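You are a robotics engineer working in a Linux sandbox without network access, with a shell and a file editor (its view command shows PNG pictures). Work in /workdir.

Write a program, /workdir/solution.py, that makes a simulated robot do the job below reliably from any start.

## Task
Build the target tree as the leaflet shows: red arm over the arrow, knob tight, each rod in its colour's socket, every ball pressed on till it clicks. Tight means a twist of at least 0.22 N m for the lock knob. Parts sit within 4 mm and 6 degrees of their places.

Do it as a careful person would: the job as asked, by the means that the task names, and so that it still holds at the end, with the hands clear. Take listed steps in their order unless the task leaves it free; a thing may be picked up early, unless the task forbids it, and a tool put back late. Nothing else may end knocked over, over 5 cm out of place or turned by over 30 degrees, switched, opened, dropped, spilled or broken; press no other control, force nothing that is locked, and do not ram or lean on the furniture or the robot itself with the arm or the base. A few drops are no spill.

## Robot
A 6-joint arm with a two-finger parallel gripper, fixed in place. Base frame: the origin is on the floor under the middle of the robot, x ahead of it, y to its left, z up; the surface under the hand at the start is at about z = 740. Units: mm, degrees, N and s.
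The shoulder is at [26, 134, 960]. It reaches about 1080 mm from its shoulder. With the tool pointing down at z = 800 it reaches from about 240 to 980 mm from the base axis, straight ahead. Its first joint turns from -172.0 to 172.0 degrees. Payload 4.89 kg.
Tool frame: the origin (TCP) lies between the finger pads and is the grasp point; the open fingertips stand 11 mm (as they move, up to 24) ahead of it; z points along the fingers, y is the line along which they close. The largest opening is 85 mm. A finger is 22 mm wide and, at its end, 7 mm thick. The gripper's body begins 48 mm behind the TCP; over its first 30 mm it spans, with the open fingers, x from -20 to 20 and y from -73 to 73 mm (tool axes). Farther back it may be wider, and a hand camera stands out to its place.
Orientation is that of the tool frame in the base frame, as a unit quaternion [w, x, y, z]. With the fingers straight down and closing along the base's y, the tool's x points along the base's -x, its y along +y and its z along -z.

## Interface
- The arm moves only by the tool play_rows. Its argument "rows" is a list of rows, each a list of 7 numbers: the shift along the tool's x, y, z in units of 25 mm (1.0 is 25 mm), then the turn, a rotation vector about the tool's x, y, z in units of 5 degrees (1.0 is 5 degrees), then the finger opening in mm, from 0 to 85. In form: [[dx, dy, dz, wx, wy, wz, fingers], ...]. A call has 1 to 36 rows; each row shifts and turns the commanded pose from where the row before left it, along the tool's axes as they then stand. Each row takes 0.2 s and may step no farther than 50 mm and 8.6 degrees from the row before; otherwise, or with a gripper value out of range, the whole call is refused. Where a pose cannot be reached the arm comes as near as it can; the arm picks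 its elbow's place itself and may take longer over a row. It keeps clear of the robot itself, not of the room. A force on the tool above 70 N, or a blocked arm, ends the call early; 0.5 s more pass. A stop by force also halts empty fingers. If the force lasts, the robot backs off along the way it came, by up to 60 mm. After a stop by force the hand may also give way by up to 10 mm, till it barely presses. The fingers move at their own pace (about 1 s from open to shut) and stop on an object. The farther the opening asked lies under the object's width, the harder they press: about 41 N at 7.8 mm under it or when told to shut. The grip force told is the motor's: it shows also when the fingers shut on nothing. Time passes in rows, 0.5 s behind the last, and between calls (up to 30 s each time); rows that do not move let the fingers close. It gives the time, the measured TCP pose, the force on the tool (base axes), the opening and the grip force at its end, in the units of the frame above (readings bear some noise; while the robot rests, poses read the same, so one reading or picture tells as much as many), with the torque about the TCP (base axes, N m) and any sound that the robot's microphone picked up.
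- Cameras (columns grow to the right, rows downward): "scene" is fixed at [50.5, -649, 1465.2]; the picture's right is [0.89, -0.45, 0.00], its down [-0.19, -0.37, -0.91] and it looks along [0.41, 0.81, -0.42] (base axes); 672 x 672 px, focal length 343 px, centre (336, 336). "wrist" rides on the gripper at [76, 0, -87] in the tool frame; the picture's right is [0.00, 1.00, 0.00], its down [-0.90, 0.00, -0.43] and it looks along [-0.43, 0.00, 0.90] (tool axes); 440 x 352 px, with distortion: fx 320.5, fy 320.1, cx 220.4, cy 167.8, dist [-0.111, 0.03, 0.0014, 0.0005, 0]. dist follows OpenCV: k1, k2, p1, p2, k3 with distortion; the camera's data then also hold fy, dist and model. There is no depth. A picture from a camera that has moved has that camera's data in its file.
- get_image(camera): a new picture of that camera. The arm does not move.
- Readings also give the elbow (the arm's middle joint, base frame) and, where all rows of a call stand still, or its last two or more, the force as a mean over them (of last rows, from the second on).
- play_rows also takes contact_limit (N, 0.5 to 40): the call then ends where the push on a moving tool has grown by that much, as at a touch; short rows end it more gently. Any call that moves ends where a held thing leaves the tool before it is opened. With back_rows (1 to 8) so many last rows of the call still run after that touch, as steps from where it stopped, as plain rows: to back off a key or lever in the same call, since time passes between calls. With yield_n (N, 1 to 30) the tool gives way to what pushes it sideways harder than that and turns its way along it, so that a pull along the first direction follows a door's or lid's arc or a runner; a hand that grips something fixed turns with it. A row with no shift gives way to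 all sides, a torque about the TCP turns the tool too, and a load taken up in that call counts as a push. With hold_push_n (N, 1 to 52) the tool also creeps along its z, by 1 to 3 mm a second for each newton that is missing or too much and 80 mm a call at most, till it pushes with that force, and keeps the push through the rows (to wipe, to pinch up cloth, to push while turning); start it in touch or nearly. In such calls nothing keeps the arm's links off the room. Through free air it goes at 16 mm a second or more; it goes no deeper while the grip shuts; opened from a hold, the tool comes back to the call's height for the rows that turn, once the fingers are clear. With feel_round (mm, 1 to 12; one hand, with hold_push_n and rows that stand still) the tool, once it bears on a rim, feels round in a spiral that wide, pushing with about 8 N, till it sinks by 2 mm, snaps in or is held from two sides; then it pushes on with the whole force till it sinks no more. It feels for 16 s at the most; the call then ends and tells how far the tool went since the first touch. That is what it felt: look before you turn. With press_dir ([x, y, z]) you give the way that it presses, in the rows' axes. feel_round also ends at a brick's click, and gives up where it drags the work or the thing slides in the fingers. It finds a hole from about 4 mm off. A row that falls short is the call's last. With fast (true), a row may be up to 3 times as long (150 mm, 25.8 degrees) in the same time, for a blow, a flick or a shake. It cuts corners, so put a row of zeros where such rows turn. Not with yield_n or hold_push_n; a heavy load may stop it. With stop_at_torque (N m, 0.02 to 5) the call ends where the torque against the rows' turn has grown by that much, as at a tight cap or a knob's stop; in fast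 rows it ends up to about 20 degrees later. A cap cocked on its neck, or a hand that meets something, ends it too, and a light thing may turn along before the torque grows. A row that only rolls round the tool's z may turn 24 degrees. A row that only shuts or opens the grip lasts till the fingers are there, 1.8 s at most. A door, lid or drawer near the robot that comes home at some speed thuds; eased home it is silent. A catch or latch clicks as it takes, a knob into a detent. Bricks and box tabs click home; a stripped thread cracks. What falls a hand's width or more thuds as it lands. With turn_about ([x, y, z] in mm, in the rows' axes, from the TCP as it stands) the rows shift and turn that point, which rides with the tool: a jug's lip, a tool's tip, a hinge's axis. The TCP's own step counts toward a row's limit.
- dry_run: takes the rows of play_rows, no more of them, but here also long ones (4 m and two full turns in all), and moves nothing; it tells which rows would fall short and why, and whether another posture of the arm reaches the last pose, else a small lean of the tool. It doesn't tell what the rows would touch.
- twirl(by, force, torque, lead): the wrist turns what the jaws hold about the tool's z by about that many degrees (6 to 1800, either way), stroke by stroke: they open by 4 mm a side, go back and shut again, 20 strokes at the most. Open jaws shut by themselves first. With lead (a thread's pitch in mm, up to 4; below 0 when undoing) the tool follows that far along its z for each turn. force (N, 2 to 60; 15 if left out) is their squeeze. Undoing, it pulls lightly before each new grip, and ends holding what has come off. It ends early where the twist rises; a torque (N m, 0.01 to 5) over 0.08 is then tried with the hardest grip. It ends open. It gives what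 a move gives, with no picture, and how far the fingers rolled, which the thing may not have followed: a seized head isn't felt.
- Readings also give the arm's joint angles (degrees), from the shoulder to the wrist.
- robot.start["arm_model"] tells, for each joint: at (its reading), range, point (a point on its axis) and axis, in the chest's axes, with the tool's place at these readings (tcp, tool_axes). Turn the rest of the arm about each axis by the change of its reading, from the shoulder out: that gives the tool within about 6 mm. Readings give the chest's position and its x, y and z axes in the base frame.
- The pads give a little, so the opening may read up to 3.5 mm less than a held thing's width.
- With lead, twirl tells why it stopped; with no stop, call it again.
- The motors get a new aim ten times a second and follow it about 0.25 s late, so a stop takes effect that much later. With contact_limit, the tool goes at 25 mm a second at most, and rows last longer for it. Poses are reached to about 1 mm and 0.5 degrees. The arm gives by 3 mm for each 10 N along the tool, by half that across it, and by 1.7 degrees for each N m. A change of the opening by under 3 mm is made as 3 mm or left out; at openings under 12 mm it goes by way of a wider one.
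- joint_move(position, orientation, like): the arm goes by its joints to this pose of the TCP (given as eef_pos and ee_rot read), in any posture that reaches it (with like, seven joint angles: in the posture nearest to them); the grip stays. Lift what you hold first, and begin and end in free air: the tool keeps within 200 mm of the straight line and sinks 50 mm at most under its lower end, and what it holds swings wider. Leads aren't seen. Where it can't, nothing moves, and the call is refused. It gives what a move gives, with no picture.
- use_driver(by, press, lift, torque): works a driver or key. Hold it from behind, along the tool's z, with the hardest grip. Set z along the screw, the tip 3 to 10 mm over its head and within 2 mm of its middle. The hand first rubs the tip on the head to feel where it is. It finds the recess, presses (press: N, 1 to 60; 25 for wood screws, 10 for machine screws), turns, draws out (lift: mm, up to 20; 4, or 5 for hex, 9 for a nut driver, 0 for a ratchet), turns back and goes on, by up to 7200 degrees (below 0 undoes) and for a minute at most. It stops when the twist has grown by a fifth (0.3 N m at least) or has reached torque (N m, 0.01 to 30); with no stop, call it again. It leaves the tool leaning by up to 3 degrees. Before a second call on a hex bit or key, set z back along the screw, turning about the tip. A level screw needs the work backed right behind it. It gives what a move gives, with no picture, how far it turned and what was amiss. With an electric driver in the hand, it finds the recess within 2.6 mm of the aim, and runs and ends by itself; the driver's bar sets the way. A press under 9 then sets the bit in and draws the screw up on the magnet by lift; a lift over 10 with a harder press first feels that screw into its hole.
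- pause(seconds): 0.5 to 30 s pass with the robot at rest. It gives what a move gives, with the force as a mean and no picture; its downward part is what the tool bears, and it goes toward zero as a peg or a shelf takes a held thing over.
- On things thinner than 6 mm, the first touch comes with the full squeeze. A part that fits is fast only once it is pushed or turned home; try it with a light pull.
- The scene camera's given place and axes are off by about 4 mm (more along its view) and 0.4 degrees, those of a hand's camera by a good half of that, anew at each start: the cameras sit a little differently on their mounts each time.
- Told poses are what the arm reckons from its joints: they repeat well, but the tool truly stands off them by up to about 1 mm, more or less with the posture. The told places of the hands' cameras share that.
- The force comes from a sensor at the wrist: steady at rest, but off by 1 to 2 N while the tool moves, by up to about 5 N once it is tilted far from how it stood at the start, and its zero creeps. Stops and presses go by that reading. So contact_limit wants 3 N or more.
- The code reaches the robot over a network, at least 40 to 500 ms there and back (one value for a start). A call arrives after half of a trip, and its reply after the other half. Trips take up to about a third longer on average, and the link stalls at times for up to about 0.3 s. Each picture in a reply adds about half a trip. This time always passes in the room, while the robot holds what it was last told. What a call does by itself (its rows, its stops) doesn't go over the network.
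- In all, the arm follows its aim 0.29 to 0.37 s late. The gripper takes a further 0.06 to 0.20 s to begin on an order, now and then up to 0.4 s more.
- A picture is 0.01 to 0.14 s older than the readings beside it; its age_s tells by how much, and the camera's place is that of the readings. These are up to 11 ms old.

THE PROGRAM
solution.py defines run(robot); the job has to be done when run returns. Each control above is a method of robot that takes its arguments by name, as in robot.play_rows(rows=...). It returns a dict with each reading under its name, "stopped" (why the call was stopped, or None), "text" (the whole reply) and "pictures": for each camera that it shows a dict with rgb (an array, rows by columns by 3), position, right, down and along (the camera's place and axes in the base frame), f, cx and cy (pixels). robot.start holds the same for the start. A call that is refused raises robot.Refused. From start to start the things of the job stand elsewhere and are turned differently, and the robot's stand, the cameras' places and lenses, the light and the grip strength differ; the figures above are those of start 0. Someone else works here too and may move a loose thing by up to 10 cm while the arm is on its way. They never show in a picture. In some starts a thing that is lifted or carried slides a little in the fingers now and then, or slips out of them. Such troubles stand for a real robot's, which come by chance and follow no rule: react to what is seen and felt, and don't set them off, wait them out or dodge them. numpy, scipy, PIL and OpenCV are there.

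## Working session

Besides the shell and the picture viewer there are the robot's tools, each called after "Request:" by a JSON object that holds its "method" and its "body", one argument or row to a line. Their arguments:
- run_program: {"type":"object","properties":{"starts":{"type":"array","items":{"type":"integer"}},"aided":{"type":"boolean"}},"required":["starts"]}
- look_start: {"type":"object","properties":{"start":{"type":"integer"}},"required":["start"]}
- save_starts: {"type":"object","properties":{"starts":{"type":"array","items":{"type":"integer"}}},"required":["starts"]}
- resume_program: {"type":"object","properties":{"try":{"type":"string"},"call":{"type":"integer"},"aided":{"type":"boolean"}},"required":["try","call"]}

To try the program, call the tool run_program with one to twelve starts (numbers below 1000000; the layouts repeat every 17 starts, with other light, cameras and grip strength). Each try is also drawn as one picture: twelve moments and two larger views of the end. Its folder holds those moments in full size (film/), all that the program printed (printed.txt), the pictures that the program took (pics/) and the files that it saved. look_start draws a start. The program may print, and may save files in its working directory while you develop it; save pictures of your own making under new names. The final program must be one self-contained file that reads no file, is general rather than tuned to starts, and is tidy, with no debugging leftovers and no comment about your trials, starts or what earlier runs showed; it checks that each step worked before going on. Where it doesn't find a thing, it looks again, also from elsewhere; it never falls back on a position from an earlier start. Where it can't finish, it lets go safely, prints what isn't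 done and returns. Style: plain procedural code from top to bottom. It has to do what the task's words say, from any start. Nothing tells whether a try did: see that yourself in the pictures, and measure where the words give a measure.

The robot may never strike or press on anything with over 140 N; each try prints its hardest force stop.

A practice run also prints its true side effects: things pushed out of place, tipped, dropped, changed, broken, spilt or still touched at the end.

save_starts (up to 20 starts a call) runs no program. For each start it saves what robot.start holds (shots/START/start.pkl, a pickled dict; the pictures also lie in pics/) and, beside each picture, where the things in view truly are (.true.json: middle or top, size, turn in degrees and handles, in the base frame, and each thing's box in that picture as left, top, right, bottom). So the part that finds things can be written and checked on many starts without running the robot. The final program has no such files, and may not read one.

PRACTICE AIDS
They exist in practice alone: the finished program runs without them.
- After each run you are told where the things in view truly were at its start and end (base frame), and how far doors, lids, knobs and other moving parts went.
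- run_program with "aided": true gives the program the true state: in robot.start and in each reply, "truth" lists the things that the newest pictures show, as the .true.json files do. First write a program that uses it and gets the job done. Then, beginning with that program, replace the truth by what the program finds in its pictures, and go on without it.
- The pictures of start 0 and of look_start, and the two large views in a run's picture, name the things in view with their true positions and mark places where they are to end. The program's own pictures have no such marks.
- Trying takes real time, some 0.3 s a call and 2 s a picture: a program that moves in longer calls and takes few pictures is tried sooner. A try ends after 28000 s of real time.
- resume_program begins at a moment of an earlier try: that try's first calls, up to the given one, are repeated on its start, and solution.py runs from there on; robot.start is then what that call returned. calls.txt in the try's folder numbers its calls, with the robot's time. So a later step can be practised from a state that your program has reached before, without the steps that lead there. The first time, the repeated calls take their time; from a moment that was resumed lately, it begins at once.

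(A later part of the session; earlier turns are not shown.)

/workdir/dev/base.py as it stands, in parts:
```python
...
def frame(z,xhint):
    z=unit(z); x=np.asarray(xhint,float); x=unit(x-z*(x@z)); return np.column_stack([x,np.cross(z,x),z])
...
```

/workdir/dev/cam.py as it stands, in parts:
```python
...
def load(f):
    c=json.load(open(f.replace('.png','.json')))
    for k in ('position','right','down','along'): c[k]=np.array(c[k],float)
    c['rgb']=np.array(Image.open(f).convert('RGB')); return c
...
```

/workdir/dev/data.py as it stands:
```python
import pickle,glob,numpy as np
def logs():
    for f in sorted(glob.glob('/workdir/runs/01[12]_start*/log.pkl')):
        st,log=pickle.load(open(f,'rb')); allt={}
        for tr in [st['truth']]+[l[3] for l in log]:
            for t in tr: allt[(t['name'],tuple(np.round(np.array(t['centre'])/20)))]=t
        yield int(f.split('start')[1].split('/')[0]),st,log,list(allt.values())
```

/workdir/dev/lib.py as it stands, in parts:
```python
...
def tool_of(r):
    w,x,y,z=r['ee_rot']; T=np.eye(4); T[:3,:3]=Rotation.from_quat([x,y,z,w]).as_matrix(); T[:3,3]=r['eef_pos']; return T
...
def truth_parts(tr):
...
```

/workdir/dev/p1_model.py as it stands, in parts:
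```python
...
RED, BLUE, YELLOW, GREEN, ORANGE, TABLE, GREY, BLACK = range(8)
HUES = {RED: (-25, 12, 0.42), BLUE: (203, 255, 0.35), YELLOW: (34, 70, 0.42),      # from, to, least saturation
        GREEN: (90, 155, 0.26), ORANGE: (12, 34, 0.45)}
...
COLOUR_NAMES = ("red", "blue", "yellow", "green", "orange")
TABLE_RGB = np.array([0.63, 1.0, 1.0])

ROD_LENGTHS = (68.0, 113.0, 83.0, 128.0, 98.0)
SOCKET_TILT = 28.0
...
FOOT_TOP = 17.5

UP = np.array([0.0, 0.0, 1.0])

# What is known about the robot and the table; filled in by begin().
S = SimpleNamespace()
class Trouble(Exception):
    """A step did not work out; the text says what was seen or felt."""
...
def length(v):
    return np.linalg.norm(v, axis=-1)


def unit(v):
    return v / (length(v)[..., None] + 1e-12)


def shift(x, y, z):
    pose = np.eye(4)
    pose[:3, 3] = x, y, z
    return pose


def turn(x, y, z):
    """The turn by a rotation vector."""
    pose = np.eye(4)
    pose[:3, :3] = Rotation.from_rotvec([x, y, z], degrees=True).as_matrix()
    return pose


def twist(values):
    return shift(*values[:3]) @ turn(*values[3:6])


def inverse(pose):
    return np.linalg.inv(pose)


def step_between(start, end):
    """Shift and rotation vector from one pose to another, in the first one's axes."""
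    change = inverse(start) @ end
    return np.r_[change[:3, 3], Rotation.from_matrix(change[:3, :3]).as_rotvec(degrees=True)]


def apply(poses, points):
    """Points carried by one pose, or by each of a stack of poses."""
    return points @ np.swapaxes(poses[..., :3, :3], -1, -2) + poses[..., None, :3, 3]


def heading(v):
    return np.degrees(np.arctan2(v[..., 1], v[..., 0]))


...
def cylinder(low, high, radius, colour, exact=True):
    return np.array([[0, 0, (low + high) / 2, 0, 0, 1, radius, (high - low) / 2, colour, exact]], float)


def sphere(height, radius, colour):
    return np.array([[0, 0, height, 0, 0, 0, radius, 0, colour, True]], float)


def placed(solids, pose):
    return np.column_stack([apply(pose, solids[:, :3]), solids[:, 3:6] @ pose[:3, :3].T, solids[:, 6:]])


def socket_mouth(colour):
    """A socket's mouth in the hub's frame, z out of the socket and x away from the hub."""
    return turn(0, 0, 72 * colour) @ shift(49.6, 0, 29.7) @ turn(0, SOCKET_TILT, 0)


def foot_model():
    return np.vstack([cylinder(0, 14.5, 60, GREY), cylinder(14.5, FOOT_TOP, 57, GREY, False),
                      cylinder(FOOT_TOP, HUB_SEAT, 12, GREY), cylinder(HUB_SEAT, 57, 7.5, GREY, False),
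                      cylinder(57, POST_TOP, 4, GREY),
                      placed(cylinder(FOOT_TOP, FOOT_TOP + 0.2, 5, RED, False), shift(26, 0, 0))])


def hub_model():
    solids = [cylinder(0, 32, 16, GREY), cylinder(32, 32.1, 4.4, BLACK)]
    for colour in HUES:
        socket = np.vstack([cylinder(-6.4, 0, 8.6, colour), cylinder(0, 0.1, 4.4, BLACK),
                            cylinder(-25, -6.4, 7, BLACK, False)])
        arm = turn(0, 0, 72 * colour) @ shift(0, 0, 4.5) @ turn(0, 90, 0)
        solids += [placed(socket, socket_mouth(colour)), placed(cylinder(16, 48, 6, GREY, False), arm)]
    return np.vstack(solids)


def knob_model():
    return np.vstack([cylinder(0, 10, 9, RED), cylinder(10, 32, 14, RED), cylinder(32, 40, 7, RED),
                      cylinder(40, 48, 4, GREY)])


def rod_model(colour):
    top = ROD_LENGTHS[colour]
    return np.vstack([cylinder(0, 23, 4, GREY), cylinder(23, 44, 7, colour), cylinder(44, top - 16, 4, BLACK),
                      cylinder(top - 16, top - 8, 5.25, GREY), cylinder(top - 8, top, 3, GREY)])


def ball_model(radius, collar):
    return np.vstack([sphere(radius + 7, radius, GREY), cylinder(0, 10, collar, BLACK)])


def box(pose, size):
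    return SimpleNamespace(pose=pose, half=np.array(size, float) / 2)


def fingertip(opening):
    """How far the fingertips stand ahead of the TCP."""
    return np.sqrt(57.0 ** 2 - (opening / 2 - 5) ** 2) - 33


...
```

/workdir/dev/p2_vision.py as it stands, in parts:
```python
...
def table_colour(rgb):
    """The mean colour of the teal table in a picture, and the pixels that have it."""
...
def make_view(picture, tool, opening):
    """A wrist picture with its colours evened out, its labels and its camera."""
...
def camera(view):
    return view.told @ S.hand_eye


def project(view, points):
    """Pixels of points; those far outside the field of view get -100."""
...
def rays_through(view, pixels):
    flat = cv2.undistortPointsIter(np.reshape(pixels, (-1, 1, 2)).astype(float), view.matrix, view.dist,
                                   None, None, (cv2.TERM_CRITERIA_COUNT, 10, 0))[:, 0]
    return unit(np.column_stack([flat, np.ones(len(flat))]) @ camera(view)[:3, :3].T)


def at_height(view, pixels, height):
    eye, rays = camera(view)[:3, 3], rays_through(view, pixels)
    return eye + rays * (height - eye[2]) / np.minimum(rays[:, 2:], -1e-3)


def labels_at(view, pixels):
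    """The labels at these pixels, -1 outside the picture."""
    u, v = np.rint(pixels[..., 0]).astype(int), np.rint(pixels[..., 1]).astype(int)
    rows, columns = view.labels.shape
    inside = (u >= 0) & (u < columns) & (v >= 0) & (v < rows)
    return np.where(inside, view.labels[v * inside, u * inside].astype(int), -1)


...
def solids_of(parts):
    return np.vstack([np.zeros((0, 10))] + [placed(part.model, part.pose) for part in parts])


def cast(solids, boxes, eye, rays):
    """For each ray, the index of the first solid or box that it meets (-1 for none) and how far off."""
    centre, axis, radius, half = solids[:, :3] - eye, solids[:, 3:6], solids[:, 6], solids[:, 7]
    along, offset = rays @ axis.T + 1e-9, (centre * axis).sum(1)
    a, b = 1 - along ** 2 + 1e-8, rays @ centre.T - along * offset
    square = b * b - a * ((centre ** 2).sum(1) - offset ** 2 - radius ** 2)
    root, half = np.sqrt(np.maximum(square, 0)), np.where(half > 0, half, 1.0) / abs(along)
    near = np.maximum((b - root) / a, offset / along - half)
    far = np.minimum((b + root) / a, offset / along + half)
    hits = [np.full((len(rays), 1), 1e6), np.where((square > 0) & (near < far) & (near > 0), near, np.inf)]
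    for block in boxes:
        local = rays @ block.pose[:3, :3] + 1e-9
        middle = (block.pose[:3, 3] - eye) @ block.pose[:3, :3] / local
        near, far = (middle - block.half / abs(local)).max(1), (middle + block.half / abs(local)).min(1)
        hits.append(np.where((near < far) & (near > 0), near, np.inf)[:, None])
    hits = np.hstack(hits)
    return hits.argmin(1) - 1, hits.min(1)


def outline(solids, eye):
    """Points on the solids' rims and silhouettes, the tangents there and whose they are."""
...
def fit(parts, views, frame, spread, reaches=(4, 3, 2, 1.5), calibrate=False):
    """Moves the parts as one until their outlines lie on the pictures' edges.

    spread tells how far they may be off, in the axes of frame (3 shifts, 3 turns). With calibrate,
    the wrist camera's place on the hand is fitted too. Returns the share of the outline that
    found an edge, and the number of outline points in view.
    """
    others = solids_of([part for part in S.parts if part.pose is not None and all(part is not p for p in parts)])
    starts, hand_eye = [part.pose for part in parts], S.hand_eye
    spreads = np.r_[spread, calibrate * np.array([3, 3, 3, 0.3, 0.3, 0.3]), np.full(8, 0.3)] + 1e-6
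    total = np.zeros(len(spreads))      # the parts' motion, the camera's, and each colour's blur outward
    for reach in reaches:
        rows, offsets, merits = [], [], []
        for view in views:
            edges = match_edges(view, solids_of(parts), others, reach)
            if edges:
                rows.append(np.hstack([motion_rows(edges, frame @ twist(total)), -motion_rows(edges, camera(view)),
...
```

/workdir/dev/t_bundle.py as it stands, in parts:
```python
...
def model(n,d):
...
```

```bash
cd /workdir && python3 - <<'E'
s=open('dev/p1_model.py').read()
a=s.index('def socket_mouth'); b=s.index('def box(')
s=s[:a]+'''def socket_mouth(colour):
    """A socket's mouth in the hub's frame, z out of the socket and x away from the hub."""
    return turn(0, 0, 72 * colour) @ shift(49.4, 0, 29.5) @ turn(0, SOCKET_TILT, 0)


def foot_model():
    """The foot, with x along its arrow."""
    return np.vstack([cylinder(2, 14.5, 60, GREY), cylinder(14.5, FOOT_TOP, 57, GREY, False),
                      cylinder(FOOT_TOP, 44.1, 12.2, GREY), cylinder(44.1, 57, 7.5, GREY, False),
                      cylinder(57, 84.7, 4.15, GREY),
                      placed(cylinder(FOOT_TOP, FOOT_TOP + 0.2, 5, RED, False), shift(26, 0, 0))])


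def hub_model():
    """The hub, with x along its red arm."""
    solids = [cylinder(0, 30.8, 16, GREY), cylinder(30.8, 30.9, 4.35, BLACK)]
    for colour in HUES:
        socket = np.vstack([cylinder(-6.9, -1, 8.55, colour), cylinder(-1, -0.9, 4.05, BLACK),
                            cylinder(-25, -6.9, 7, BLACK, False)])
        arm = turn(0, 0, 72 * colour) @ shift(0, 0, 4.5) @ turn(0, 90, 0)
        solids += [placed(socket, socket_mouth(colour)), placed(cylinder(16, 48, 5, GREY, False), arm)]
    return np.vstack(solids)


def knob_model():
    return np.vstack([cylinder(1, 12, 9, RED), cylinder(12, 29.4, 14, RED), cylinder(29.4, 38.7, 7, RED),
                      cylinder(38.7, 46.1, 4, GREY)])


def rod_model(colour):
    top = ROD_LENGTHS[colour]
    return np.vstack([cylinder(1, 23.4, 4, GREY), cylinder(23.4, 42.6, 6.6, colour),
                      cylinder(42.6, top - 16.1, 3.7, BLACK), cylinder(top - 16.1, top - 9.4, 5.6, GREY),
                      cylinder(top - 9.4, top - 1.8, 2.9, GREY)])


def ball_model(radius, collar):
    return np.vstack([sphere(radius + 7, radius, GREY), cylinder(0.5, 10, collar, BLACK)])


def new_part(name, model, marks, rests, **details):
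    """marks: (colour, point) pairs that it is spotted by. rests: the ways it can lie on the table."""
    return SimpleNamespace(name=name, model=model, marks=marks, rests=rests, pose=None, built=False, **details)


def lying(height, low, rise):
    """A round part on its side: its axis rises by this angle and passes at height low over the table."""
    return shift(0, 0, low) @ turn(0, 90 - rise, 0) @ shift(0, 0, -height)


def new_ball(name, radius, collar):
    return new_part(name, ball_model(radius, collar), [(GREY, (0, 0, radius + 7))],
                    [np.eye(4), lying(radius + 7, radius, 20)], radius=radius)


def new_parts():
    S.foot = new_part("foot", foot_model(), [(RED, (26, 0, FOOT_TOP))], [np.eye(4)])
    S.hub = new_part("hub", hub_model(), [(colour, socket_mouth(colour)[:3] @ (0, 0, -3, 1)) for colour in HUES],
                     [np.eye(4)])
    S.knob = new_part("knob", knob_model(), [(RED, (0, 0, 22))], [np.eye(4), lying(21, 14, 0)])
    S.rods = [new_part(COLOUR_NAMES[colour] + " rod", rod_model(colour), [(colour, (0, 0, 33))],
                       [shift(0, 0, 4), lying(33, 6.7, 0)], colour=colour) for colour in HUES]
    S.large_ball = new_ball("large ball", 17, 8.5)
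    S.balls = [new_ball("ball", 12.5, 7) for _ in S.rods]
    S.parts = [S.foot, S.hub, S.knob, *S.rods, S.large_ball, *S.balls]


'''+s[b:]
s+='''

def distances(points, solids, boxes):
    """How far each point is from the nearest solid or box; below 0 inside it."""
    centre, axis, radius, half = solids[:, :3], solids[:, 3:6], solids[:, 6], solids[:, 7]
    along = points @ axis.T - (centre * axis).sum(1)
    square = (points ** 2).sum(1)[:, None] - 2 * points @ centre.T + (centre ** 2).sum(1)
    side, end = np.sqrt(np.maximum(square - along ** 2, 0)) - radius, np.where(half > 0, abs(along) - half, -radius)
    nearest = np.where((side > 0) & (end > 0), np.hypot(side, end), np.maximum(side, end)).min(1, initial=1e3)
    for block in boxes:
        beyond = abs((points - block.pose[:3, 3]) @ block.pose[:3, :3]) - block.half
        nearest = np.minimum(nearest, length(np.maximum(beyond, 0)) + np.minimum(beyond.max(1), 0))
    return nearest
'''
open('dev/p1_model.py','w').write(s)
s=open('dev/p2_vision.py').read()
s=s.replace('''    others = solids_of([part for part in S.parts if part.pose is not None and all(part is not p for p in parts)])
''','''    others = solids_but(*parts)
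''')
s=s.replace('''def cast(''','''def solids_but(*parts):
    """The solids of all other parts whose place is known."""
    return solids_of([other for other in S.parts if other.pose is not None and all(other is not p for p in parts)])


def cast(''')
s+='''

# ---------------------------------------------------------------- finding things

def blobs(view, colour, radius=None):
    """The middles of the patches of a colour; for grey, of round patches about as large as a ball."""
    mask = (view.labels == colour).astype(np.uint8)
    if colour == GREY:
        inset = cv2.distanceTransform(mask, cv2.DIST_L2, cv2.DIST_MASK_PRECISE)
        size = radius * view.matrix[0, 0] / (camera(view)[2, 3] - S.table[2, 3] - radius)
        peaks = inset >= cv2.dilate(inset, np.ones((5, 5), np.uint8))
        mask = cv2.dilate((peaks & (inset > 0.5 * size) & (inset < 1.5 * size)).astype(np.uint8), np.ones((5, 5), np.uint8))
    _, _, stats, middles = cv2.connectedComponentsWithStats(mask)
    return middles[1:][stats[1:, cv2.CC_STAT_AREA] >= 6]


def colour_match(view, solids, others):
    """The share of the solids' visible surface that shows its colour, for the worst of the colours."""
    eye = camera(view)[:3, 3]
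    pixels = project(view, outline(solids, eye)[0])
    low, high = np.maximum(pixels.min(0), 0), np.minimum(pixels.max(0), view.labels.shape[::-1])
    pixels = np.stack(np.meshgrid(*np.linspace(low, high, 50).T), -1).reshape(-1, 2)
    hit = cast(np.vstack([solids, others]), S.boxes + view.fingers, eye, rays_through(view, pixels))[0]
    seen = labels_at(view, pixels)
    own = (hit >= 0) & (hit < len(solids)) & (seen >= 0)
    wanted, seen = np.minimum(solids[hit[own], 8], GREY), np.minimum(seen[own], GREY)
    shares = [np.mean(seen[wanted == colour] == colour) for colour in range(GREY + 1) if (wanted == colour).sum() > 8]
    return min(shares, default=0.0)


def best_heading(part, view, rest, mark, spot):
    """Of the poses that put a mark of the resting part at a spot, the one whose colours fit best."""
    poses = np.array([shift(*spot) @ turn(0, 0, yaw) for yaw in range(0, 360, 6)]) @ shift(*-apply(rest, mark)[0]) @ rest
    solids = part.model
    ring = np.array([[np.cos(a), np.sin(a), 0] for a in np.arange(8) * np.pi / 4])
    points = (solids[:, None, :3] + 0.8 * solids[:, None, 6:7] * ring).reshape(-1, 3)
    wanted, seen = np.repeat(solids[:, 8], len(ring)), labels_at(view, project(view, apply(poses, points)))
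    agree = (seen == wanted) * np.where(wanted == GREY, 1, 2) + ((seen >= GREY) & (wanted >= GREY))
    score = (agree * np.repeat(np.maximum(solids[:, 6] / 8, 1), len(ring))).sum(1)
    return poses[cv2.GaussianBlur(np.tile(score, 3)[None], (0, 0), 1.5)[0, len(poses):-len(poses)].argmax()]


def candidates(part, view, rests):
    """Where a picture may show the part: (how well it fits, pose) pairs, the best first."""
    known, found, eye = part.pose, [], camera(view)[:3, 3]
    others = solids_but(part)
    for colour, mark in part.marks:
        mark, middles = np.array([mark], float), blobs(view, colour, part.model[0, 6])
        for rest in rests if len(middles) else []:
            spots = at_height(view, middles, S.table[2, 3] + apply(rest, mark)[0, 2])
            free = cast(others, S.boxes + view.fingers, eye, unit(spots - eye))[1] > length(spots - eye) - 3
            free &= (distances(spots, others, S.boxes) > 3) & on_table(spots)
            for spot in spots[free]:
                part.pose = best_heading(part, view, rest, mark, spot)
                if any(length(part.pose - pose).max() < 4 for _, pose in found):
                    continue
                share, count = fit([part], [view], shift(*apply(part.pose, mark)[0]), (6, 6, 0, 0, 0, 8), (7, 5, 3, 2, 1.5))
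                if count >= 25:
                    found.append((share * min(colour_match(view, solids_of([part]), others) / 0.6, 1), part.pose))
    part.pose = known
    return sorted(found, key=lambda pair: -pair[0])


def on_table(points):
    return (abs(apply(inverse(S.table), points)[:, :2]) < S.table_size / 2 - 5).all(1)


def find_table(picture):
    """The table top in the scene picture: x to the right as seen from the robot, y away from it."""
    mask = cv2.morphologyEx(table_colour(picture["rgb"])[1].astype(np.uint8), cv2.MORPH_OPEN, np.ones((3, 3)))
    _, patches, stats, _ = cv2.connectedComponentsWithStats(mask)
    v, u = np.nonzero(patches == 1 + stats[1:, cv2.CC_STAT_AREA].argmax())
    rays = (picture["along"] + np.outer((u - picture["cx"]) / picture["f"], picture["right"])
            + np.outer((v - picture["cy"]) / picture["f"], picture["down"]))
    points = picture["position"] + rays * (TABLE_HEIGHT - picture["position"][2]) / rays[:, 2:]
    middle, size, yaw = cv2.minAreaRect(points[:, :2].astype(np.float32))
    if size[0] < size[1]:
        size, yaw = size[::-1], yaw + 90
    S.table, S.table_size = shift(*middle, TABLE_HEIGHT) @ turn(0, 0, yaw), np.array(size)
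    if S.table[:2, 1] @ middle < 0:
        S.table = S.table @ turn(0, 0, 180)


def room_boxes():
    """The table, and walls at its ends and behind it."""
    width, depth = S.table_size
    return [box(S.table @ shift(0, 0, -20), (width + 400, depth + 60, 40)),
            box(S.table @ shift(0, depth / 2 + 50, 0), (3000, 100, 2000)),
            box(S.table @ shift(-width / 2 - 50, 0, 0), (100, 3000, 2000)),
            box(S.table @ shift(width / 2 + 50, 0, 0), (100, 3000, 2000))]


def find_boxes(views):
    """Finds the leaflet and the two holders in a plan of the table, drawn from the views."""
    cell = 4.0
    x, y = np.meshgrid(*(np.arange(-half, half, cell) for half in S.table_size / 2 - 10))
    points = apply(S.table, np.column_stack([x.ravel(), y.ravel(), np.full(x.size, 10)]))
    plan, bare = np.zeros(x.size, np.float32), np.zeros(x.size, bool)
    for view in views:
        pixels, eye = project(view, points), camera(view)[:3, 3]
        labels = labels_at(view, pixels)
        index = np.flatnonzero(labels >= 0)
        index = index[cast(np.zeros((0, 10)), view.fingers, eye, unit(points[index] - eye))[0] < 0]
        u, v = np.rint(pixels[index]).astype(int).T
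        plan[index[view.rgb[v, u, 0] > 0.9]] = 1
        bare[index[labels[index] == TABLE]] = True
    plan[bare] = -1
    plan = plan.reshape(x.shape)

    def rectangle(width, depth, yaws, open_behind=False):
        reach = np.arange(-(width // 8) - 12, width // 8 + 13) * cell
        best, pose = 0.5 * width * depth / cell ** 2, None
        for yaw in yaws:
            local = np.stack(np.meshgrid(reach, reach), -1) @ turn(0, 0, yaw)[:2, :2]
            beyond = (abs(local) - (width / 2, depth / 2)).max(-1)
            kernel = np.clip(-beyond / 2, -1, 1) * (beyond < 12) * ~(open_behind & (local[..., 1] > depth / 2))
            score = cv2.filter2D(plan, -1, kernel.astype(np.float32), borderType=cv2.BORDER_CONSTANT)
            if score.max() > best:
                best, pose = score.max(), shift(x.flat[score.argmax()], y.flat[score.argmax()], 0) @ turn(0, 0, yaw)
        if pose is None:
            return None
        local = apply(inverse(S.table @ pose), points)[:, :2].reshape(*x.shape, 2)
        plan[(abs(local[..., 0]) < width / 2 + 60 * open_behind) & (local[..., 1] > -depth / 2)
             & (open_behind | (local[..., 1] < depth / 2))] = 0
        return S.table @ pose

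    S.boxes = room_boxes()
    leaflet = rectangle(420, 60, np.arange(-45, 45, 1.5), open_behind=True)
    if leaflet is not None:
        edge = leaflet @ shift(0, -34, 0)
        S.boxes += [box(edge @ turn(-27, 0, 0) @ shift(0, 25, 150), (426, 50, 300)),
                    box(edge @ shift(0, 165, 130), (426, 66, 270))]
    for size in ((160, 110, 10), (230, 60, 24)):
        holder = rectangle(*size[:2], range(-90, 90, 3))
        if holder is not None:
            S.boxes.append(box(holder @ shift(0, 0, size[2] / 2), size))


def find_part(part, views):
    """Places a loose part where the views show it best, standing if it fits so; tells if it was found."""
    for rests in (part.rests[:1], part.rests[1:]):
        best = 0.5, None
        for score, pose in [pair for view in views for pair in candidates(part, view, rests) if pair[0] > 0.5]:
            part.pose = pose
            share = fit([part], views, shift(*pose[:3, 3]), (4, 4, 0, 0, 0, 3), (3, 2, 1.5))[0]
            best = max(best, ((score + share) / 2, part.pose), key=lambda pair: pair[0])
        part.pose = best[1]
        if part.pose is not None:
            return True
    return False
'''
open('dev/p2_vision.py','w').write(s)
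s=open('dev/p1_model.py').read()
s=s.replace("TABLE_RGB = np.array([0.63, 1.0, 1.0])\n","TABLE_RGB = np.array([0.63, 1.0, 1.0])\nTABLE_HEIGHT = 740.0\n")
open('dev/p1_model.py','w').write(s)
E
cat > dev/t_find.py <<'E'
exec(open('/workdir/dev/lib.py').read())
HE=pickle.load(open('/workdir/tmp/he2.pkl','rb')); cal=int(sys.argv[1])
for s,st,log,tr in logs():
    S.gain=None; S.hand_eye=HE[s] if cal else np.eye(4); t0=time.time()
    vs=[make_view(l[1],tool_of(l[2]),l[2]['opening']) for l in log if l[0]=='survey']
    find_table(st['pictures']['scene']); new_parts(); find_boxes(vs); t1=time.time()
    TP,TB=truth_parts(tr); out=[]
    lf=[t for t in tr if 'leaflet' in t['name']][0]
    e=step_between(shift(*lf['centre'][:2],740)@turn(0,0,lf['yaw'])@shift(0,165-96.5,130),S.boxes[5].pose); out.append('leaf %.0f %.0f %.0f'%(e[0],e[1],e[5]))
    for b in S.boxes[6:]:
        t=[q for q in TB if q.half[2]==b.half[2]][0]; out.append('%.0f/%.0f'%(length((t.pose-b.pose)[:2,3]),(step_between(t.pose,b.pose)[5]+90)%180-90))
    for p in S.parts:
        sc=[(round(q,2),min(length((t.pose-po)[:3,3]) for t in TP if t.name==p.name)<9) for v in vs for q,po in candidates(p,v,p.rests[:1])] if len(sys.argv)>2 else []
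        if not find_part(p,vs): out.append(p.name+' MISSING'); continue
        t=min((t for t in TP if t.name==p.name),key=lambda t:length((t.pose-p.pose)[:3,3])); e=step_between(t.pose,p.pose)
        out.append('%s %.0f'%(p.name[:2],length(e[:3]))+('/%.0f'%e[5] if p.name in('foot','hub') else '')+('(%.2f|%.2f)'%(max([q for q,ok in sc if ok],default=0),max([q for q,ok in sc if not ok],default=0)) if sc else ''))
    print(s,' '.join(out),'t %.1f %.1f'%(t1-t0,time.time()-t1),flush=True)
E
python3 dev/t_find.py 0 v
```

```text
17 leaf -0 -10 1 2/-3 2/1 fo 2/-4(0.95|0.10) hu 3/0(0.91|0.00) kn 2(0.78|0.00) re 2(0.54|0.33) bl 2(0.71|0.01) ye 2(0.86|0.28) gr 2(0.92|0.11) or 2(0.88|0.08) la 2(1.00|0.48) ba 1(1.00|0.51) ba 2(1.00|0.51) ba 3(1.00|0.51) ba 1(1.00|0.51) ba 2(0.98|0.51) t 0.9 18.5
18 leaf -2 -5 1 4/-3 1/-1 fo 2/7(0.86|0.50) hu 2/0(0.93|0.00) kn 3(0.80|0.20) re 3(0.82|0.64) bl 2(0.90|0.52) ye 2(0.75|0.30) gr 2(0.96|0.27) or 2(0.98|0.20) la 3(1.00|0.62) ba 4(1.00|0.59) ba 3(1.00|0.59) ba 3(1.00|0.59) ba 3(1.00|0.59) ba 3(1.00|0.59) t 0.9 35.0
19 leaf 1 -7 1 2/3 3/-1 fo 1/2(0.79|0.79) hu 1/0(0.94|0.00) kn 0(0.76|0.12) re 2(0.94|0.59) bl 1(0.93|0.01) ye 1(0.87|0.09) gr 1(0.90|0.03) or 2(0.94|0.03) la 1(1.00|0.54) ba 1(1.00|0.52) ba 1(1.00|0.52) ba 1(1.00|0.52) ba 1(1.00|0.52) ba 2(0.98|0.52) t 0.8 25.1
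20 leaf 5 -10 -1 4/-2 3/2 fo 3/4(0.96|0.17) hu 2/-0(0.94|0.07) kn 3(0.80|0.03) re 3(0.73|0.45) bl 2(0.81|0.45) ye 2(0.90|0.14) gr 2(0.91|0.04) or 2(0.97|0.34) la 2(1.00|0.62) ba 2(1.00|1.00) ba 7(1.00|1.00) ba 3(1.00|0.63) ba 4(1.00|0.63) ba 4(1.00|0.63) t 0.8 32.6
21 leaf 0 -7 -0 1/-3 5/-1 fo 1/1(0.86|0.09) hu 2/-0(0.93|0.00) kn 2(0.82|0.00) re 1(0.80|0.42) bl 2(0.85|0.02) ye 1(0.93|0.34) gr 2(0.91|0.55) or 2(0.93|0.09) la 3(1.00|0.67) ba 2(1.00|0.62) ba 3(1.00|0.62) ba 3(1.00|0.62) ba 3(1.00|0.62) ba 3(1.00|0.62) t 0.8 32.8
22 leaf 4 -8 0 6/2 2/1 fo 4/5(0.87|0.11) hu 5/0(0.94|0.86) kn 4(0.83|0.09) re 4(0.82|0.44) bl 4(0.92|0.15) ye 4(0.90|0.53) gr 3(0.96|0.38) or 4(0.89|0.63) la 4(1.00|0.72) ba 6(1.00|0.59) ba 3(1.00|0.59) ba 3(1.00|0.59) ba 4(1.00|0.59) ba 5(1.00|0.59) t 1.1 36.9
23 leaf 6 -8 -1 4/2 3/-0 fo 4/-9(0.98|0.09) hu 4/-1(0.92|0.60) kn 4(0.77|0.01) re 4(0.77|0.26) bl 4(0.87|0.40) ye 4(0.86|0.50) gr 5(0.93|0.49) or 4(0.87|0.11) la 3(1.00|0.54) ba 4(1.00|0.80) ba 5(1.00|0.80) ba 3(1.00|0.80) ba 3(1.00|0.80) ba 4(1.00|0.80) t 0.9 31.2
24 leaf -1 -11 -1 4/-2 3/1 fo 3/1(0.88|0.09) hu 2/-0(0.90|0.00) kn 2(0.78|0.10) re 2(0.75|0.38) bl 2(0.81|0.02) ye 2(0.83|0.10) gr 2(0.90|0.17) or 1(0.90|0.25) la 2(0.84|0.81) ba 1(1.00|0.66) ba 2(1.00|0.66) ba 2(1.00|0.66) ba 2(1.00|0.66) ba 2(1.00|0.66) t 1.1 34.7
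25 leaf -2 -10 -0 3/-3 0/0 fo 2/-4(0.94|0.11) hu 2/-0(0.92|0.00) kn 2(0.98|0.00) re 2(0.75|0.44) bl 2(0.89|0.40) ye 2(0.93|0.29) gr 2(0.89|0.33) or 1(0.93|0.11) la 2(1.00|0.56) ba 2(1.00|0.53) ba 2(1.00|0.53) ba 2(1.00|0.53) ba 2(1.00|0.53) ba 2(1.00|0.53) t 1.1 36.9
26 leaf 1 -7 0 5/-3 5/2 fo 3/-7(0.86|0.18) hu 3/1(0.93|0.42) kn 3(0.95|0.09) re 3(0.77|0.54) bl 3(0.88|0.46) ye 3(0.92|0.38) gr 4(0.93|0.02) or 3(0.97|0.54) la 4(1.00|0.58) ba 4(1.00|0.54) ba 4(1.00|0.54) ba 3(1.00|0.54) ba 4(1.00|0.54) ba 4(1.00|0.54) t 1.1 41.3
28 leaf 4 -12 0 5/3 2/-0 fo 5/10(0.78|0.10) hu 5/-0(0.87|0.30) kn 4(0.82|0.08) re 5(0.66|0.61) bl 4(0.79|0.02) ye 5(0.82|0.31) gr 5(0.88|0.19) or 5(0.88|0.37) la 5(1.00|0.77) ba 4(1.00|0.54) ba 4(1.00|0.54) ba 5(1.00|0.54) ba 4(0.94|0.54) ba 5(0.91|0.54) t 1.1 32.8
29 leaf -2 -8 1 3/2 3/2 fo 1/-2(0.95|0.06) hu 1/0(0.90|0.00) kn 2(0.78|0.05) re 2(0.74|0.50) bl 1(0.90|0.34) ye 2(0.85|0.08) gr 1(0.94|0.05) or 1(0.91|0.07) la 1(1.00|0.64) ba 2(1.00|0.57) ba 2(1.00|0.57) ba 1(1.00|0.57) ba 2(1.00|0.57) ba 1(1.00|0.57) t 1.1 34.4
31 leaf -2 -10 0 2/2 6/1 fo 1/-3(0.89|0.06) hu 0/0(0.94|0.00) kn 1(0.78|0.13) re 1(0.72|0.28) bl 1(0.93|0.02) ye 2(0.91|0.13) gr 2(0.92|0.10) or 2(0.93|0.09) la 1(1.00|0.56) ba 2(1.00|0.55) ba 0(1.00|0.55) ba 1(1.00|0.55) ba 1(1.00|0.55) ba 1(1.00|0.55) t 1.1 42.1
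32 leaf -3 -8 1 1/1 4/0 fo 2/-0(0.99|0.89) hu 2/-0(0.91|0.00) kn 2(0.92|0.10) re 431(0.69|0.75) bl 2(0.65|0.18) ye 2(0.81|0.31) gr 2(0.91|0.08) or 2(0.87|0.30) la 2(1.00|0.65) ba 2(1.00|0.60) ba 2(1.00|0.60) ba 1(1.00|0.60) ba 2(0.98|0.60) ba 1(0.78|0.60) t 0.9 34.0
33 leaf -3 -8 -1 3/3 4/1 fo 1/-1(0.96|0.08) hu 1/-0(0.94|0.00) kn 2(0.79|0.16) re 2(0.77|0.29) bl 3(0.92|0.44) ye 2(0.91|0.47) gr 2(0.95|0.52) or 2(0.91|0.42) la 2(1.00|0.56) ba 1(1.00|0.57) ba 2(1.00|0.57) ba 2(1.00|0.57) ba 2(1.00|0.57) ba 2(1.00|0.57) t 1.1 34.8
```

```bash
cd /workdir && python3 - <<'E'
s=open('dev/p2_vision.py').read()
a=s.index('def candidates'); b=s.index('def on_table')
s=s[:a]+'''def candidates(part, view, rests):
    """Where a picture may show the part: (how well it fits, pose) pairs, the best first."""
    known, found, eye = part.pose, [], camera(view)[:3, 3]
    others, boxes = solids_but(part), S.boxes + view.fingers
    colours = np.r_[others[:, 8], np.full(len(boxes) + 1, -1)]
    for colour, mark in part.marks:
        mark, middles = np.array([mark], float), blobs(view, colour, part.model[0, 6])
        for rest in rests if len(middles) else []:
            spots = at_height(view, middles, S.table[2, 3] + apply(rest, mark)[0, 2])
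            hit, depth = cast(others, boxes, eye, unit(spots - eye))
            free = (depth > length(spots - eye) - 3) & (colours[hit] != colour)
            for spot in spots[free & (distances(spots, others, S.boxes) > 3) & on_table(spots)]:
                part.pose = best_heading(part, view, rest, mark, spot)
                if colour_match(view, solids_of([part]), others) < 0.1:
                    continue
                share, count = fit([part], [view], shift(*spot), (6, 6, 0, 0, 0, 8), (7, 5, 3, 1.5))
                if count >= 25:
                    found.append((share * min(colour_match(view, solids_of([part]), others) / 0.6, 1), part.pose))
        if any(score > 0.75 for score, _ in found):
            break
    part.pose = known
    return sorted(found, key=lambda pair: -pair[0])


'''+s[b:]
a=s.index('def find_part')
s=s[:a]+'''def find_part(part, views):
    """Places a loose part where the views show it best, or nowhere; tells if it was found."""
    best, place = 0.55, None
    for view in views:
        for score, pose in candidates(part, view, part.rests[:1 if part.upright else None])[:3]:
            part.pose = pose
            score = (score + fit([part], views, shift(*pose[:3, 3]), (4, 4, 0, 0, 0, 3), (3, 1.5))[0]) / 2
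            if score > best:
                best, place = score, part.pose
        if best > 0.85:
            break
    part.pose = place
    return place is not None


def read_arrow(views):
    """Turns the foot's model so that its arrow lies on the red patch; tells if the whole arrow was seen."""
    x, y = np.meshgrid(np.arange(15, 42, 0.5), np.arange(-16, 16.1, 0.5))
    local = np.column_stack([x.ravel(), y.ravel(), np.full(x.size, FOOT_TOP + 0.3)])
    points, angles = apply(S.foot.pose, local), []
    for view in views:
        eye, pixels = camera(view)[:3, 3], project(view, points)
        clear = cast(solids_but(), S.boxes + view.fingers, eye, unit(points - eye))[1] > length(points - eye) - 0.2
        red = labels_at(view, pixels) == RED
        rim = cv2.dilate(red.reshape(x.shape).astype(np.uint8), np.ones((5, 5), np.uint8)) > 0
        if red.sum() > 300 and clear[rim.ravel()].all() and not rim[[0, -1]].any():
            angles.append(heading(local[red].mean(0)))
    if angles:
        S.foot.pose = S.foot.pose @ turn(0, 0, np.median(angles))
    return bool(angles)
'''
s=s.replace("edge = leaflet @ shift(0, -34, 0)","edge = leaflet @ shift(0, -28, 0)")
open('dev/p2_vision.py','w').write(s)
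s=open('dev/p1_model.py').read()
s=s.replace("pose=None, built=False, **details)","pose=None, built=False, upright=True, **details)")
open('dev/p1_model.py','w').write(s)
s=open('dev/t_find.py').read()
s=s.replace("    print(s,","""    v=[make_view(l[1],tool_of(l[2]),l[2]['opening']) for l in log if 'foot' in l[0]]; fit([S.foot],v,S.foot.pose,(3,3,0,0,0,0)); t=[t for t in TP if t.name=='foot'][0]
    for k in (v,v,vs): out.append('%d %.1f'%(read_arrow(k),step_between(t.pose,S.foot.pose)[5]))
    print(s,""")
open('dev/t_find.py','w').write(s)
E
export OMP_NUM_THREADS=1; python3 dev/t_find.py 1
```

```text
17 leaf 4 -3 1 2/-3 3/1 fo 1/-8 hu 1/0 kn 1 re 1 bl 1 ye 1 gr 1 or 1 la 1 ba 1 ba 1 ba 1 ba 2 ba 1 1 -0.1 1 -0.1 1 -0.6 t 1.1 9.9
18 leaf -2 1 1 4/-3 1/-1 fo 0/7 hu 1/0 kn 0 re 1 bl 0 ye 0 gr 1 or 0 la 1 ba 1 ba 1 ba 1 ba 1 ba 1 1 0.1 1 0.1 1 1.0 t 1.2 12.1
19 leaf 1 -1 1 2/3 3/-1 fo 1/4 hu 1/0 kn 0 re 1 bl 0 ye 1 gr 0 or 1 la 0 ba 0 ba 0 ba 0 ba 0 ba 1 0 3.6 0 3.6 1 0.3 t 1.1 9.6
20 leaf 1 -3 -1 2/-2 4/2 fo 0/19 hu 0/-0 kn 0 re 0 bl 1 ye 1 gr 0 or 1 la 0 ba 0 ba 1 ba 1 ba 1 ba 0 0 18.7 0 18.7 0 18.7 t 1.2 11.7
21 leaf 0 -1 -0 3/-3 1/-1 fo 0/1 hu 1/-0 kn 0 re 1 bl 0 ye 1 gr 0 or 0 la 1 ba 0 ba 0 ba 0 ba 0 ba 0 1 -0.6 1 -0.5 1 -1.2 t 1.1 6.8
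22 leaf -0 -2 0 2/2 3/1 fo 0/5 hu 1/0 kn 0 re 1 bl 0 ye 1 gr 1 or 1 la 0 ba 0 ba 0 ba 0 ba 0 ba 1 1 0.2 1 0.2 1 0.7 t 1.1 6.2
23 leaf 2 -2 -1 2/2 1/-0 fo 0/-9 hu 1/-0 kn 1 re 1 bl 1 ye 0 gr 1 or 1 la 1 ba 1 ba 0 ba 1 ba 1 ba 0 1 0.0 1 -0.0 1 0.7 t 1.1 5.7
24 leaf 3 -1 -1 4/-2 2/-2 fo 1/1 hu 2/-0 kn 1 re 1 bl 1 ye 1 gr 1 or 1 la 1 ba 1 ba 1 ba 0 ba 1 ba 1 1 -0.4 1 -0.5 1 -0.1 t 1.0 10.3
25 leaf 2 -0 -0 2/-3 4/0 fo 0/-4 hu 0/-0 kn 1 re 1 bl 1 ye 1 gr 0 or 0 la 1 ba 1 ba 1 ba 1 ba 0 ba 1 1 -0.3 1 -0.2 1 -0.2 t 1.2 9.8
26 leaf -3 -1 0 3/-3 2/-1 fo 1/-7 hu 1/0 kn 1 re 1 bl 1 ye 0 gr 1 or 1 la 1 ba 1 ba 1 ba 1 ba 1 ba 1 0 -7.1 0 -7.1 0 -7.1 t 1.0 7.3
28 leaf 3 -2 0 1/3 3/-0 fo 0/10 hu 0/-0 kn 0 re 1 bl 1 ye 0 gr 1 or 1 la 0 ba 1 ba 1 ba 0 ba 0 ba 1 0 9.9 0 9.9 1 -1.8 t 1.1 7.3
29 leaf -2 -2 1 3/2 3/2 fo 1/-2 hu 0/-0 kn 1 re 0 bl 1 ye 1 gr 0 or 0 la 1 ba 0 ba 1 ba 1 ba 1 ba 1 1 -0.5 1 -0.6 1 -0.9 t 1.1 10.4
31 leaf -2 -4 0 3/2 3/1 fo 1/-3 hu 1/0 kn 1 re 1 bl 1 ye 1 gr 1 or 1 la 1 ba 1 ba 1 ba 1 ba 0 ba 0 1 -0.3 1 -0.1 1 -1.1 t 1.1 7.6
32 leaf -3 -2 1 1/1 4/0 fo 1/-4 hu 1/-0 kn 1 re 1 bl 1 ye 1 gr 1 or 1 la 1 ba 0 ba 1 ba 0 ba 1 ba 1 0 -4.4 0 -4.4 1 -0.5 t 1.0 10.8
33 leaf -2 -3 1 2/-3 0/1 fo 0/-1 hu 1/-0 kn 0 re 0 bl 1 ye 0 gr 1 or 0 la 1 ba 1 ba 1 ba 1 ba 0 ba 1 1 -0.0 1 -0.1 1 1.3 t 1.0 7.8
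```

```bash
cd /workdir && python3 - <<'E'
s=open('dev/p2_vision.py').read()
s=s.replace("np.meshgrid(np.arange(15, 42, 0.5), np.arange(-16, 16.1, 0.5))","np.meshgrid(np.arange(-42, 42, 0.5), np.arange(-42, 42, 0.5))")
s=s.replace("red = labels_at(view, pixels) == RED\n","red = (labels_at(view, pixels) == RED) & (length(local[:, :2]) > 15)\n")
s=s.replace("if red.sum() > 300 and clear[rim.ravel()].all() and not rim[[0, -1]].any():","if red.sum() > 300 and (clear & (labels_at(view, pixels) >= 0))[rim.ravel()].all():")
open('dev/p2_vision.py','w').write(s)
E
cat > dev/p3_motion.py <<'E'


# ---------------------------------------------------------------- the arm and its clearance

def posture(tools):
    """The arm for a stack of tool poses: joint places, stretch, the last joint's angle and its zero."""
    z = tools[:, :3, 2]
    wrist = tools[:, :3, 3] - 242 * z - S.shoulder
    swing = np.radians(heading(wrist)) - np.arcsin(134 / np.maximum(length(wrist[:, :2]), 135))
    out = np.column_stack([np.cos(swing), np.sin(swing), 0 * swing])
    side = np.cross(UP, out)
    link = unit(np.cross(z, side))
    forearm = wrist - 100 * link - 134 * side
    stretch = length(forearm)
    rise = (np.arctan2(forearm[:, 2], (forearm * out).sum(1))
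            + np.arccos(np.clip((425 ** 2 + stretch ** 2 - 392 ** 2) / (850 * stretch), -1, 1)))
    elbow = 425 * (np.cos(rise)[:, None] * out + np.sin(rise)[:, None] * UP)
    roll = np.degrees(np.arctan2((tools[:, :3, 1] * link).sum(1), -(tools[:, :3, 0] * link).sum(1)))
    joints = [wrist, wrist - 100 * link, forearm + 7 * side, elbow + 7 * side, elbow + 138 * side, 138 * side]
    reachable = (stretch > 200) & (stretch < 811) & (abs(roll) < 170) & (abs((z * side).sum(1)) < 0.9)
    return SimpleNamespace(joints=np.stack(joints, 1) + S.shoulder, stretch=stretch, roll=roll, zero=-link,
                           reachable=reachable)


def hand_spheres(opening):
    """Spheres (x, y, z, radius) that cover the hand; the bulky ones include some margin."""
    gap, tip = opening / 2, fingertip(opening)
    finger = [(x, gap + 3.5, tip - z, 3.5) for x in (-7.5, 0, 7.5) for z in (3.5, 10.5, 17.5)]
    finger += [(x, gap + 7.5, tip - z, 7.5) for x in (-4.5, 4.5) for z in (25, 34)]
    finger += [(x, gap + 12, tip - 50, 12) for x in (-9, 9)]
    finger += [(0, gap + 22, tip - 44, 16), (0, gap / 2 + 40, tip - 66, 19), (0, 52, -78, 24)]
    finger += [(x, gap / 2 + 16, -52, 13) for x in (-9, 9)] + [(0, 24, -80, 28)]
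    body = [(0, 0, -70, 22), (0, 0, -105, 44), (0, 0, -145, 46), (0, 0, -190, 48),
            (80, 0, -103, 35), (50, 0, -130, 35), (-55, 0, -135, 35)]
    return np.array([(x, side * y, z, radius) for x, y, z, radius in finger for side in (-1, 1)] + body)


def part_spheres(part):
    """Spheres that roughly fill a held part, in the tool's frame."""
    spheres = []
    for solid in placed(part.model, part.in_hand):
        span = max(solid[7] - solid[6] / 2, 0)
        spheres += [np.r_[solid[:3] + step * solid[3:6], solid[6]]
                    for step in np.linspace(-span, span, int(np.ceil(span / solid[6])) + 1)]
    return np.array(spheres)


def clearance(tools, spheres, solids):
    """For each tool pose, the gap between these spheres or the arm and all things; -100 out of reach."""
    arm = posture(tools)
    links = [arm.joints[:, a] + share * (arm.joints[:, b] - arm.joints[:, a])
             for a, b, count in ((0, 1, 2), (1, 2, 2), (2, 3, 7), (4, 5, 6)) for share in np.arange(count) / count]
    points = np.concatenate([apply(tools, spheres[:, :3]), np.stack(links, 1)], 1)
    radii = np.r_[spheres[:, 3], np.full(len(links), 68)]
    gaps = np.full(len(tools), -100.0)
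    for index in np.flatnonzero(arm.reachable):
        gaps[index] = (distances(points[index], solids, S.boxes) - radii).min()
    return gaps


def pose_at(position, direction, roll):
    """Tool poses from stacks of positions, directions of the fingers and angles of the last joint."""
    tools = np.tile(np.eye(4), (len(position), 1, 1))
    tools[:, :3, 2], tools[:, :3, 3] = unit(direction), position
    tools[:, :3, 0] = posture(tools).zero
    tools[:, :3, 1] = np.cross(tools[:, :3, 2], tools[:, :3, 0])
    return tools @ np.array([turn(0, 0, angle) for angle in roll])


def glide(start, end):
    """Poses a row apart from start (left out) to end, with the last joint staying inside its range."""
    ends = np.array([start, end])
    roll = posture(ends).roll
    angle = max(abs(roll[1] - roll[0]), length(step_between(start, end)[3:]))
    count = int(max(length(end[:3, 3] - start[:3, 3]) / 40, angle / 7.5)) + 1
    while True:
        shares = np.linspace(0, 1, count + 1)
        blend = np.column_stack([1 - shares, shares])
        poses = pose_at(blend @ ends[:, :3, 3], blend @ ends[:, :3, 2], blend @ roll)
        if count > 90 or all(length(step_between(a, b)[3:]) < 8.4 for a, b in zip(poses, poses[1:])):
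            return poses[1:]
        count += 1 + count // 5


def lifted(tool, height, inward):
    """The pose raised to a height, if it is lower, and drawn in toward the robot."""
    away = unit((tool[:3, 3] - S.shoulder) * (1, 1, 0))
    position = tool[:3, 3] - inward * away + UP * max(height - tool[2, 3], 0)
    return pose_at(position[None], tool[None, :3, 2], posture(tool[None]).roll)[0]


def find_way(goal):
    """The shortest of some ways over the things on the table that keeps clear of them, as a list of legs."""
    spheres, solids = hand_spheres(S.opening), solids_but(S.held)
    if S.held:
        spheres = np.vstack([spheres, part_spheres(S.held)])
    ends = clearance(np.array([S.tool, goal]), spheres, solids)
    if ends[1] < 0:
        raise Trouble("there is no room for the hand where it should go")
    low = min(S.tool[2, 3], goal[2, 3])
    ways = [[]] + [[lifted(S.tool, height, first), lifted(goal, height, second)]
                   for height in low + np.r_[20:200:30, 220:420:60] for first in (0, 80, 200) for second in (0, 80, 200)]
    ways = [[S.tool, *way, goal] for way in ways]
    ways.sort(key=lambda way: length(np.diff([pose[:3, 3] for pose in way], axis=0)).sum() + max(p[2, 3] for p in way))
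    for margin in (22, 10, 3):
        for way in ways:
            legs = []
            for start, end in zip(way, way[1:]):
                if length(step_between(start, end)) < 1e-3:
                    continue
                poses = glide(start, end)
                before = np.concatenate([start[None], poses[:-1]])
                tried = np.concatenate([poses, (before + 2 * poses) / 3, (2 * before + poses) / 3])
                off = [length(tried[:, :3, 3] - pose[:3, 3]) + 100 * length(tried[:, :3, 0] - pose[:3, 0])
                       for pose in (S.tool, goal)]
                needed = np.minimum(margin, np.minimum(ends[0] - 1 + off[0] / 8, ends[1] - 1 + off[1] / 8))
                if (clearance(tried, spheres, solids) < needed).any():
                    break
                legs.append(poses)
            else:
                return legs
    raise Trouble("no clear way was found for the hand")


# ---------------------------------------------------------------- moving

def note(reply):
    """Takes over the readings of a reply."""
    S.reading, S.tool = reply, shift(*reply["eef_pos"])
    S.tool[:3, :3] = Rotation.from_quat(np.roll(reply["ee_rot"], -1)).as_matrix()
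    if S.held:
        S.held.pose = S.tool @ S.held.in_hand
        if reply["opening"] < S.width - 4 or "left the" in (reply["stopped"] or ""):
            lose("slipped out of the fingers")
    return reply


def lose(why):
    part, S.held = S.held, None
    part.pose, part.upright = None, False
    raise Trouble(f"the {part.name} {why}")


def play(steps, **options):
    """Plays steps (mm and degrees in the tool's axes); gives the last reply, whether stopped or not."""
    rows = [[*map(float, np.asarray(step) / (25, 25, 25, 5, 5, 5)), S.opening] for step in steps]
    for first in range(0, len(rows), 36):
        if note(S.robot.play_rows(rows=rows[first:first + 36], **options))["stopped"]:
            break
    return S.reading


def straight(goal, stride=20, **options):
    """Moves the tool in a straight line; tells if it got there without a stop."""
    step = step_between(S.tool, goal)
    count = int(max(length(step[:3]) / stride, length(step[3:]) / 6)) + 1
    poses = [S.tool @ twist(step * k / count) for k in range(count + 1)]
    return not play([step_between(a, b) for a, b in zip(poses, poses[1:])], **options)["stopped"]


def travel(goal):
    """Takes the hand to a pose through free air."""
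    steps, last = [], S.tool
    for leg in find_way(goal):
        for pose in leg:
            steps.append(step_between(last, pose))
            last = pose
        steps.append(STILL)
    if play(steps)["stopped"]:
        raise Trouble("the arm was stopped on its way: " + S.reading["stopped"])
    if length(step_between(S.tool, goal)) > 15:
        raise Trouble("the arm did not get where it should")


def set_fingers(opening):
    S.opening = float(opening)
    return play([STILL])["opening"]


def press(direction, force, rows, **options):
    """Pushes along a direction of the room with a force, standing still otherwise."""
    return play([STILL] * rows, hold_push_n=force, press_dir=list(map(float, direction @ S.tool[:3, :3])), **options)


def look():
    return make_view(S.robot.get_image(camera="wrist")["pictures"]["wrist"], S.tool, S.reading["opening"])
E
python3 - <<'E'
s=open('/workdir/dev/p1_model.py').read()
s=s.replace("UP = np.array([0.0, 0.0, 1.0])\n","UP = np.array([0.0, 0.0, 1.0])\nSTILL = np.zeros(6)\n")
open('/workdir/dev/p1_model.py','w').write(s)
E
grep -h -i "heard\|stopped\|left" runs/00[5-9]_start4/printed.txt runs/010_start4/printed.txt | sed 's/.* t [0-9.]* //' | sort | uniq -c | sort -rn | head -20; grep -n "push\|twirl" runs/008_start4/printed.txt runs/009_start4/printed.txt | cut -c1-420
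```

```text
      2 stopped in row 7: the force on the tool changed by as much as was asked; the commanded pose now lies on the row's line, as far along as the tool got
      1 stopped in row 6: the force on the tool changed by as much as was asked; the commanded pose now lies on the row's line, as far along as the tool got
      1 stopped in row 1: the force on the tool changed by as much as was asked; the commanded pose now lies on the row's line, as far along as the tool got
      1 stopped in row 16: the force on the tool changed by as much as was asked; the commanded pose now lies on the row's line, as far along as the tool got
      1 stopped in row 11: the force on the tool changed by as much as was asked; the commanded pose now lies on the row's line, as far along as the tool got
      1 stopped in row 10: the force on the tool changed by as much as was asked; the commanded pose now lies on the row's line, as far along as the tool got
      1 mean force: [3.01, -1.47, 7.49] | the tool went since the first touch: [-10.0, 8.9, -15.6] | stopped in row 4: it sank and bears again, or is held from two sides; the commanded pose is now the measured one
      1 mean force: [0.38, -0.14, 0.53] | fingers rolled: 60.0 | strokes: 1 | stopped: the grip shut on nothing
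      1 mean force: [0.22, 0.01, 0.65] | fingers rolled: 304.0 | strokes: 4 | stopped: the twist at the wrist rose to the torque asked for
      1 mean force: [-4.08, 0.2, 12.64] | heard: snap
      1 mean force: [-1.47, -0.19, 7.57] | the tool went since the first touch: [0.0, 2.4, -2.6] | stopped in row 4: it sank and bears again, or is held from two sides; the commanded pose is now the measured one
      1 mean force: [-0.25, 0.1, 8.3] | the tool went since the first touch: [0.2, -0.9, -4.7] | stopped in row 4: it sank and bears again, or is held from two sides; the commanded pose is now the measured one
      1 go [507. 320. 814.] err [0.  0.5 5.7] 0.31 stopped in row 11: the force on the tool changed by as much as was asked; the commanded pose now lies on the row's line, as far along as the tool got [0.4, -0.1, 1.0] 31.9 49.1 []
      1 dict_keys(['stopped', 'text', 'clock', 'eef_pos', 'ee_rot', 'ft_force', 'mean force', 'wrist_torque', 'opening', 'grip_force', 'joint angles', 'elbow', 'chest position', 'chest axes', 'fingers rolled', 'strokes', 'truth', 'pictures'])
      1 dict_keys(['stopped', 'text', 'clock', 'eef_pos', 'ee_rot', 'ft_force', 'mean force', 'wrist_torque', 'opening', 'grip_force', 'joint angles', 'elbow', "joints allow a turn about the tool's z of", 'the tool went since the first touch', 'chest position', 'chest axes', 'stopped in row 4', 'truth', 'pictures'])
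runs/008_start4/printed.txt:10:twirl [506.8, 320.8, 856.1] F [0.2, 0.1, 0.0] T [-0.01, 0.03, -0.01] o 41.2 0.2 t 146.2 mean force: [0.13, -0.15, 0.19] | fingers rolled: 880.0 | strokes: 6
runs/008_start4/printed.txt:13:twirl [506.8, 320.9, 854.2] F [0.5, -0.2, 0.2] T [0.01, 0.06, -0.02] o 41.2 0.1 t 210.9 mean force: [0.23, -0.27, 0.41] | fingers rolled: 900.0 | strokes: 6
runs/008_start4/printed.txt:16:twirl [506.6, 320.9, 853.3] F [0.1, 0.1, 0.5] T [-0.03, 0.0, -0.02] o 41.5 0.1 t 248.8 mean force: [0.22, 0.01, 0.65] | fingers rolled: 304.0 | strokes: 4 | stopped: the twist at the wrist rose to the torque asked for
runs/009_start4/printed.txt:10:push14 [507.2, 320.4, 891.1] F [-6.2, -0.1, 14.8] T [-0.16, 0.03, 0.01] o 33.6 33.5 t 278.1 mean force: [-4.08, 0.2, 12.64] | heard: snap
runs/009_start4/printed.txt:11:push18 [507.2, 320.5, 891.1] F [-4.5, -1.0, 18.8] T [-0.19, -0.02, 0.03] o 33.6 34.0 t 280.6 mean force: [-4.55, -0.49, 17.47]
runs/009_start4/printed.txt:12:push22 [507.2, 320.5, 891.1] F [-5.1, -0.7, 21.6] T [-0.26, -0.02, 0.02] o 33.6 33.7 t 283.1 mean force: [-5.09, -0.81, 21.15]
runs/009_start4/printed.txt:13:push26 [507.3, 320.4, 891.0] F [-5.6, 1.6, 25.8] T [-0.17, 0.05, 0.02] o 33.6 34.1 t 285.6 mean force: [-5.58, 1.41, 25.42]
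runs/009_start4/printed.txt:33:push14 [557.6, 280.8, 840.6] F [3.1, -3.1, 12.0] T [-0.05, 0.04, 0.14] o 13.9 33.5 t 318.9 mean force: [2.74, -2.89, 11.91]
runs/009_start4/printed.txt:35:push18 [557.6, 281.0, 840.6] F [4.0, -5.9, 16.8] T [-0.08, 0.07, 0.15] o 13.9 33.9 t 321.4 mean force: [3.77, -5.65, 16.52]
runs/009_start4/printed.txt:37:push22 [557.5, 280.9, 840.6] F [5.2, -6.7, 21.7] T [-0.05, 0.08, 0.14] o 13.9 33.7 t 323.9 mean force: [4.49, -6.46, 20.48]
runs/009_start4/printed.txt:39:push26 [557.6, 281.1, 840.5] F [4.0, -9.1, 24.4] T [-0.08, 0.1, 0.17] o 13.9 33.8 t 326.4 mean force: [4.59, -8.31, 24.13]
```

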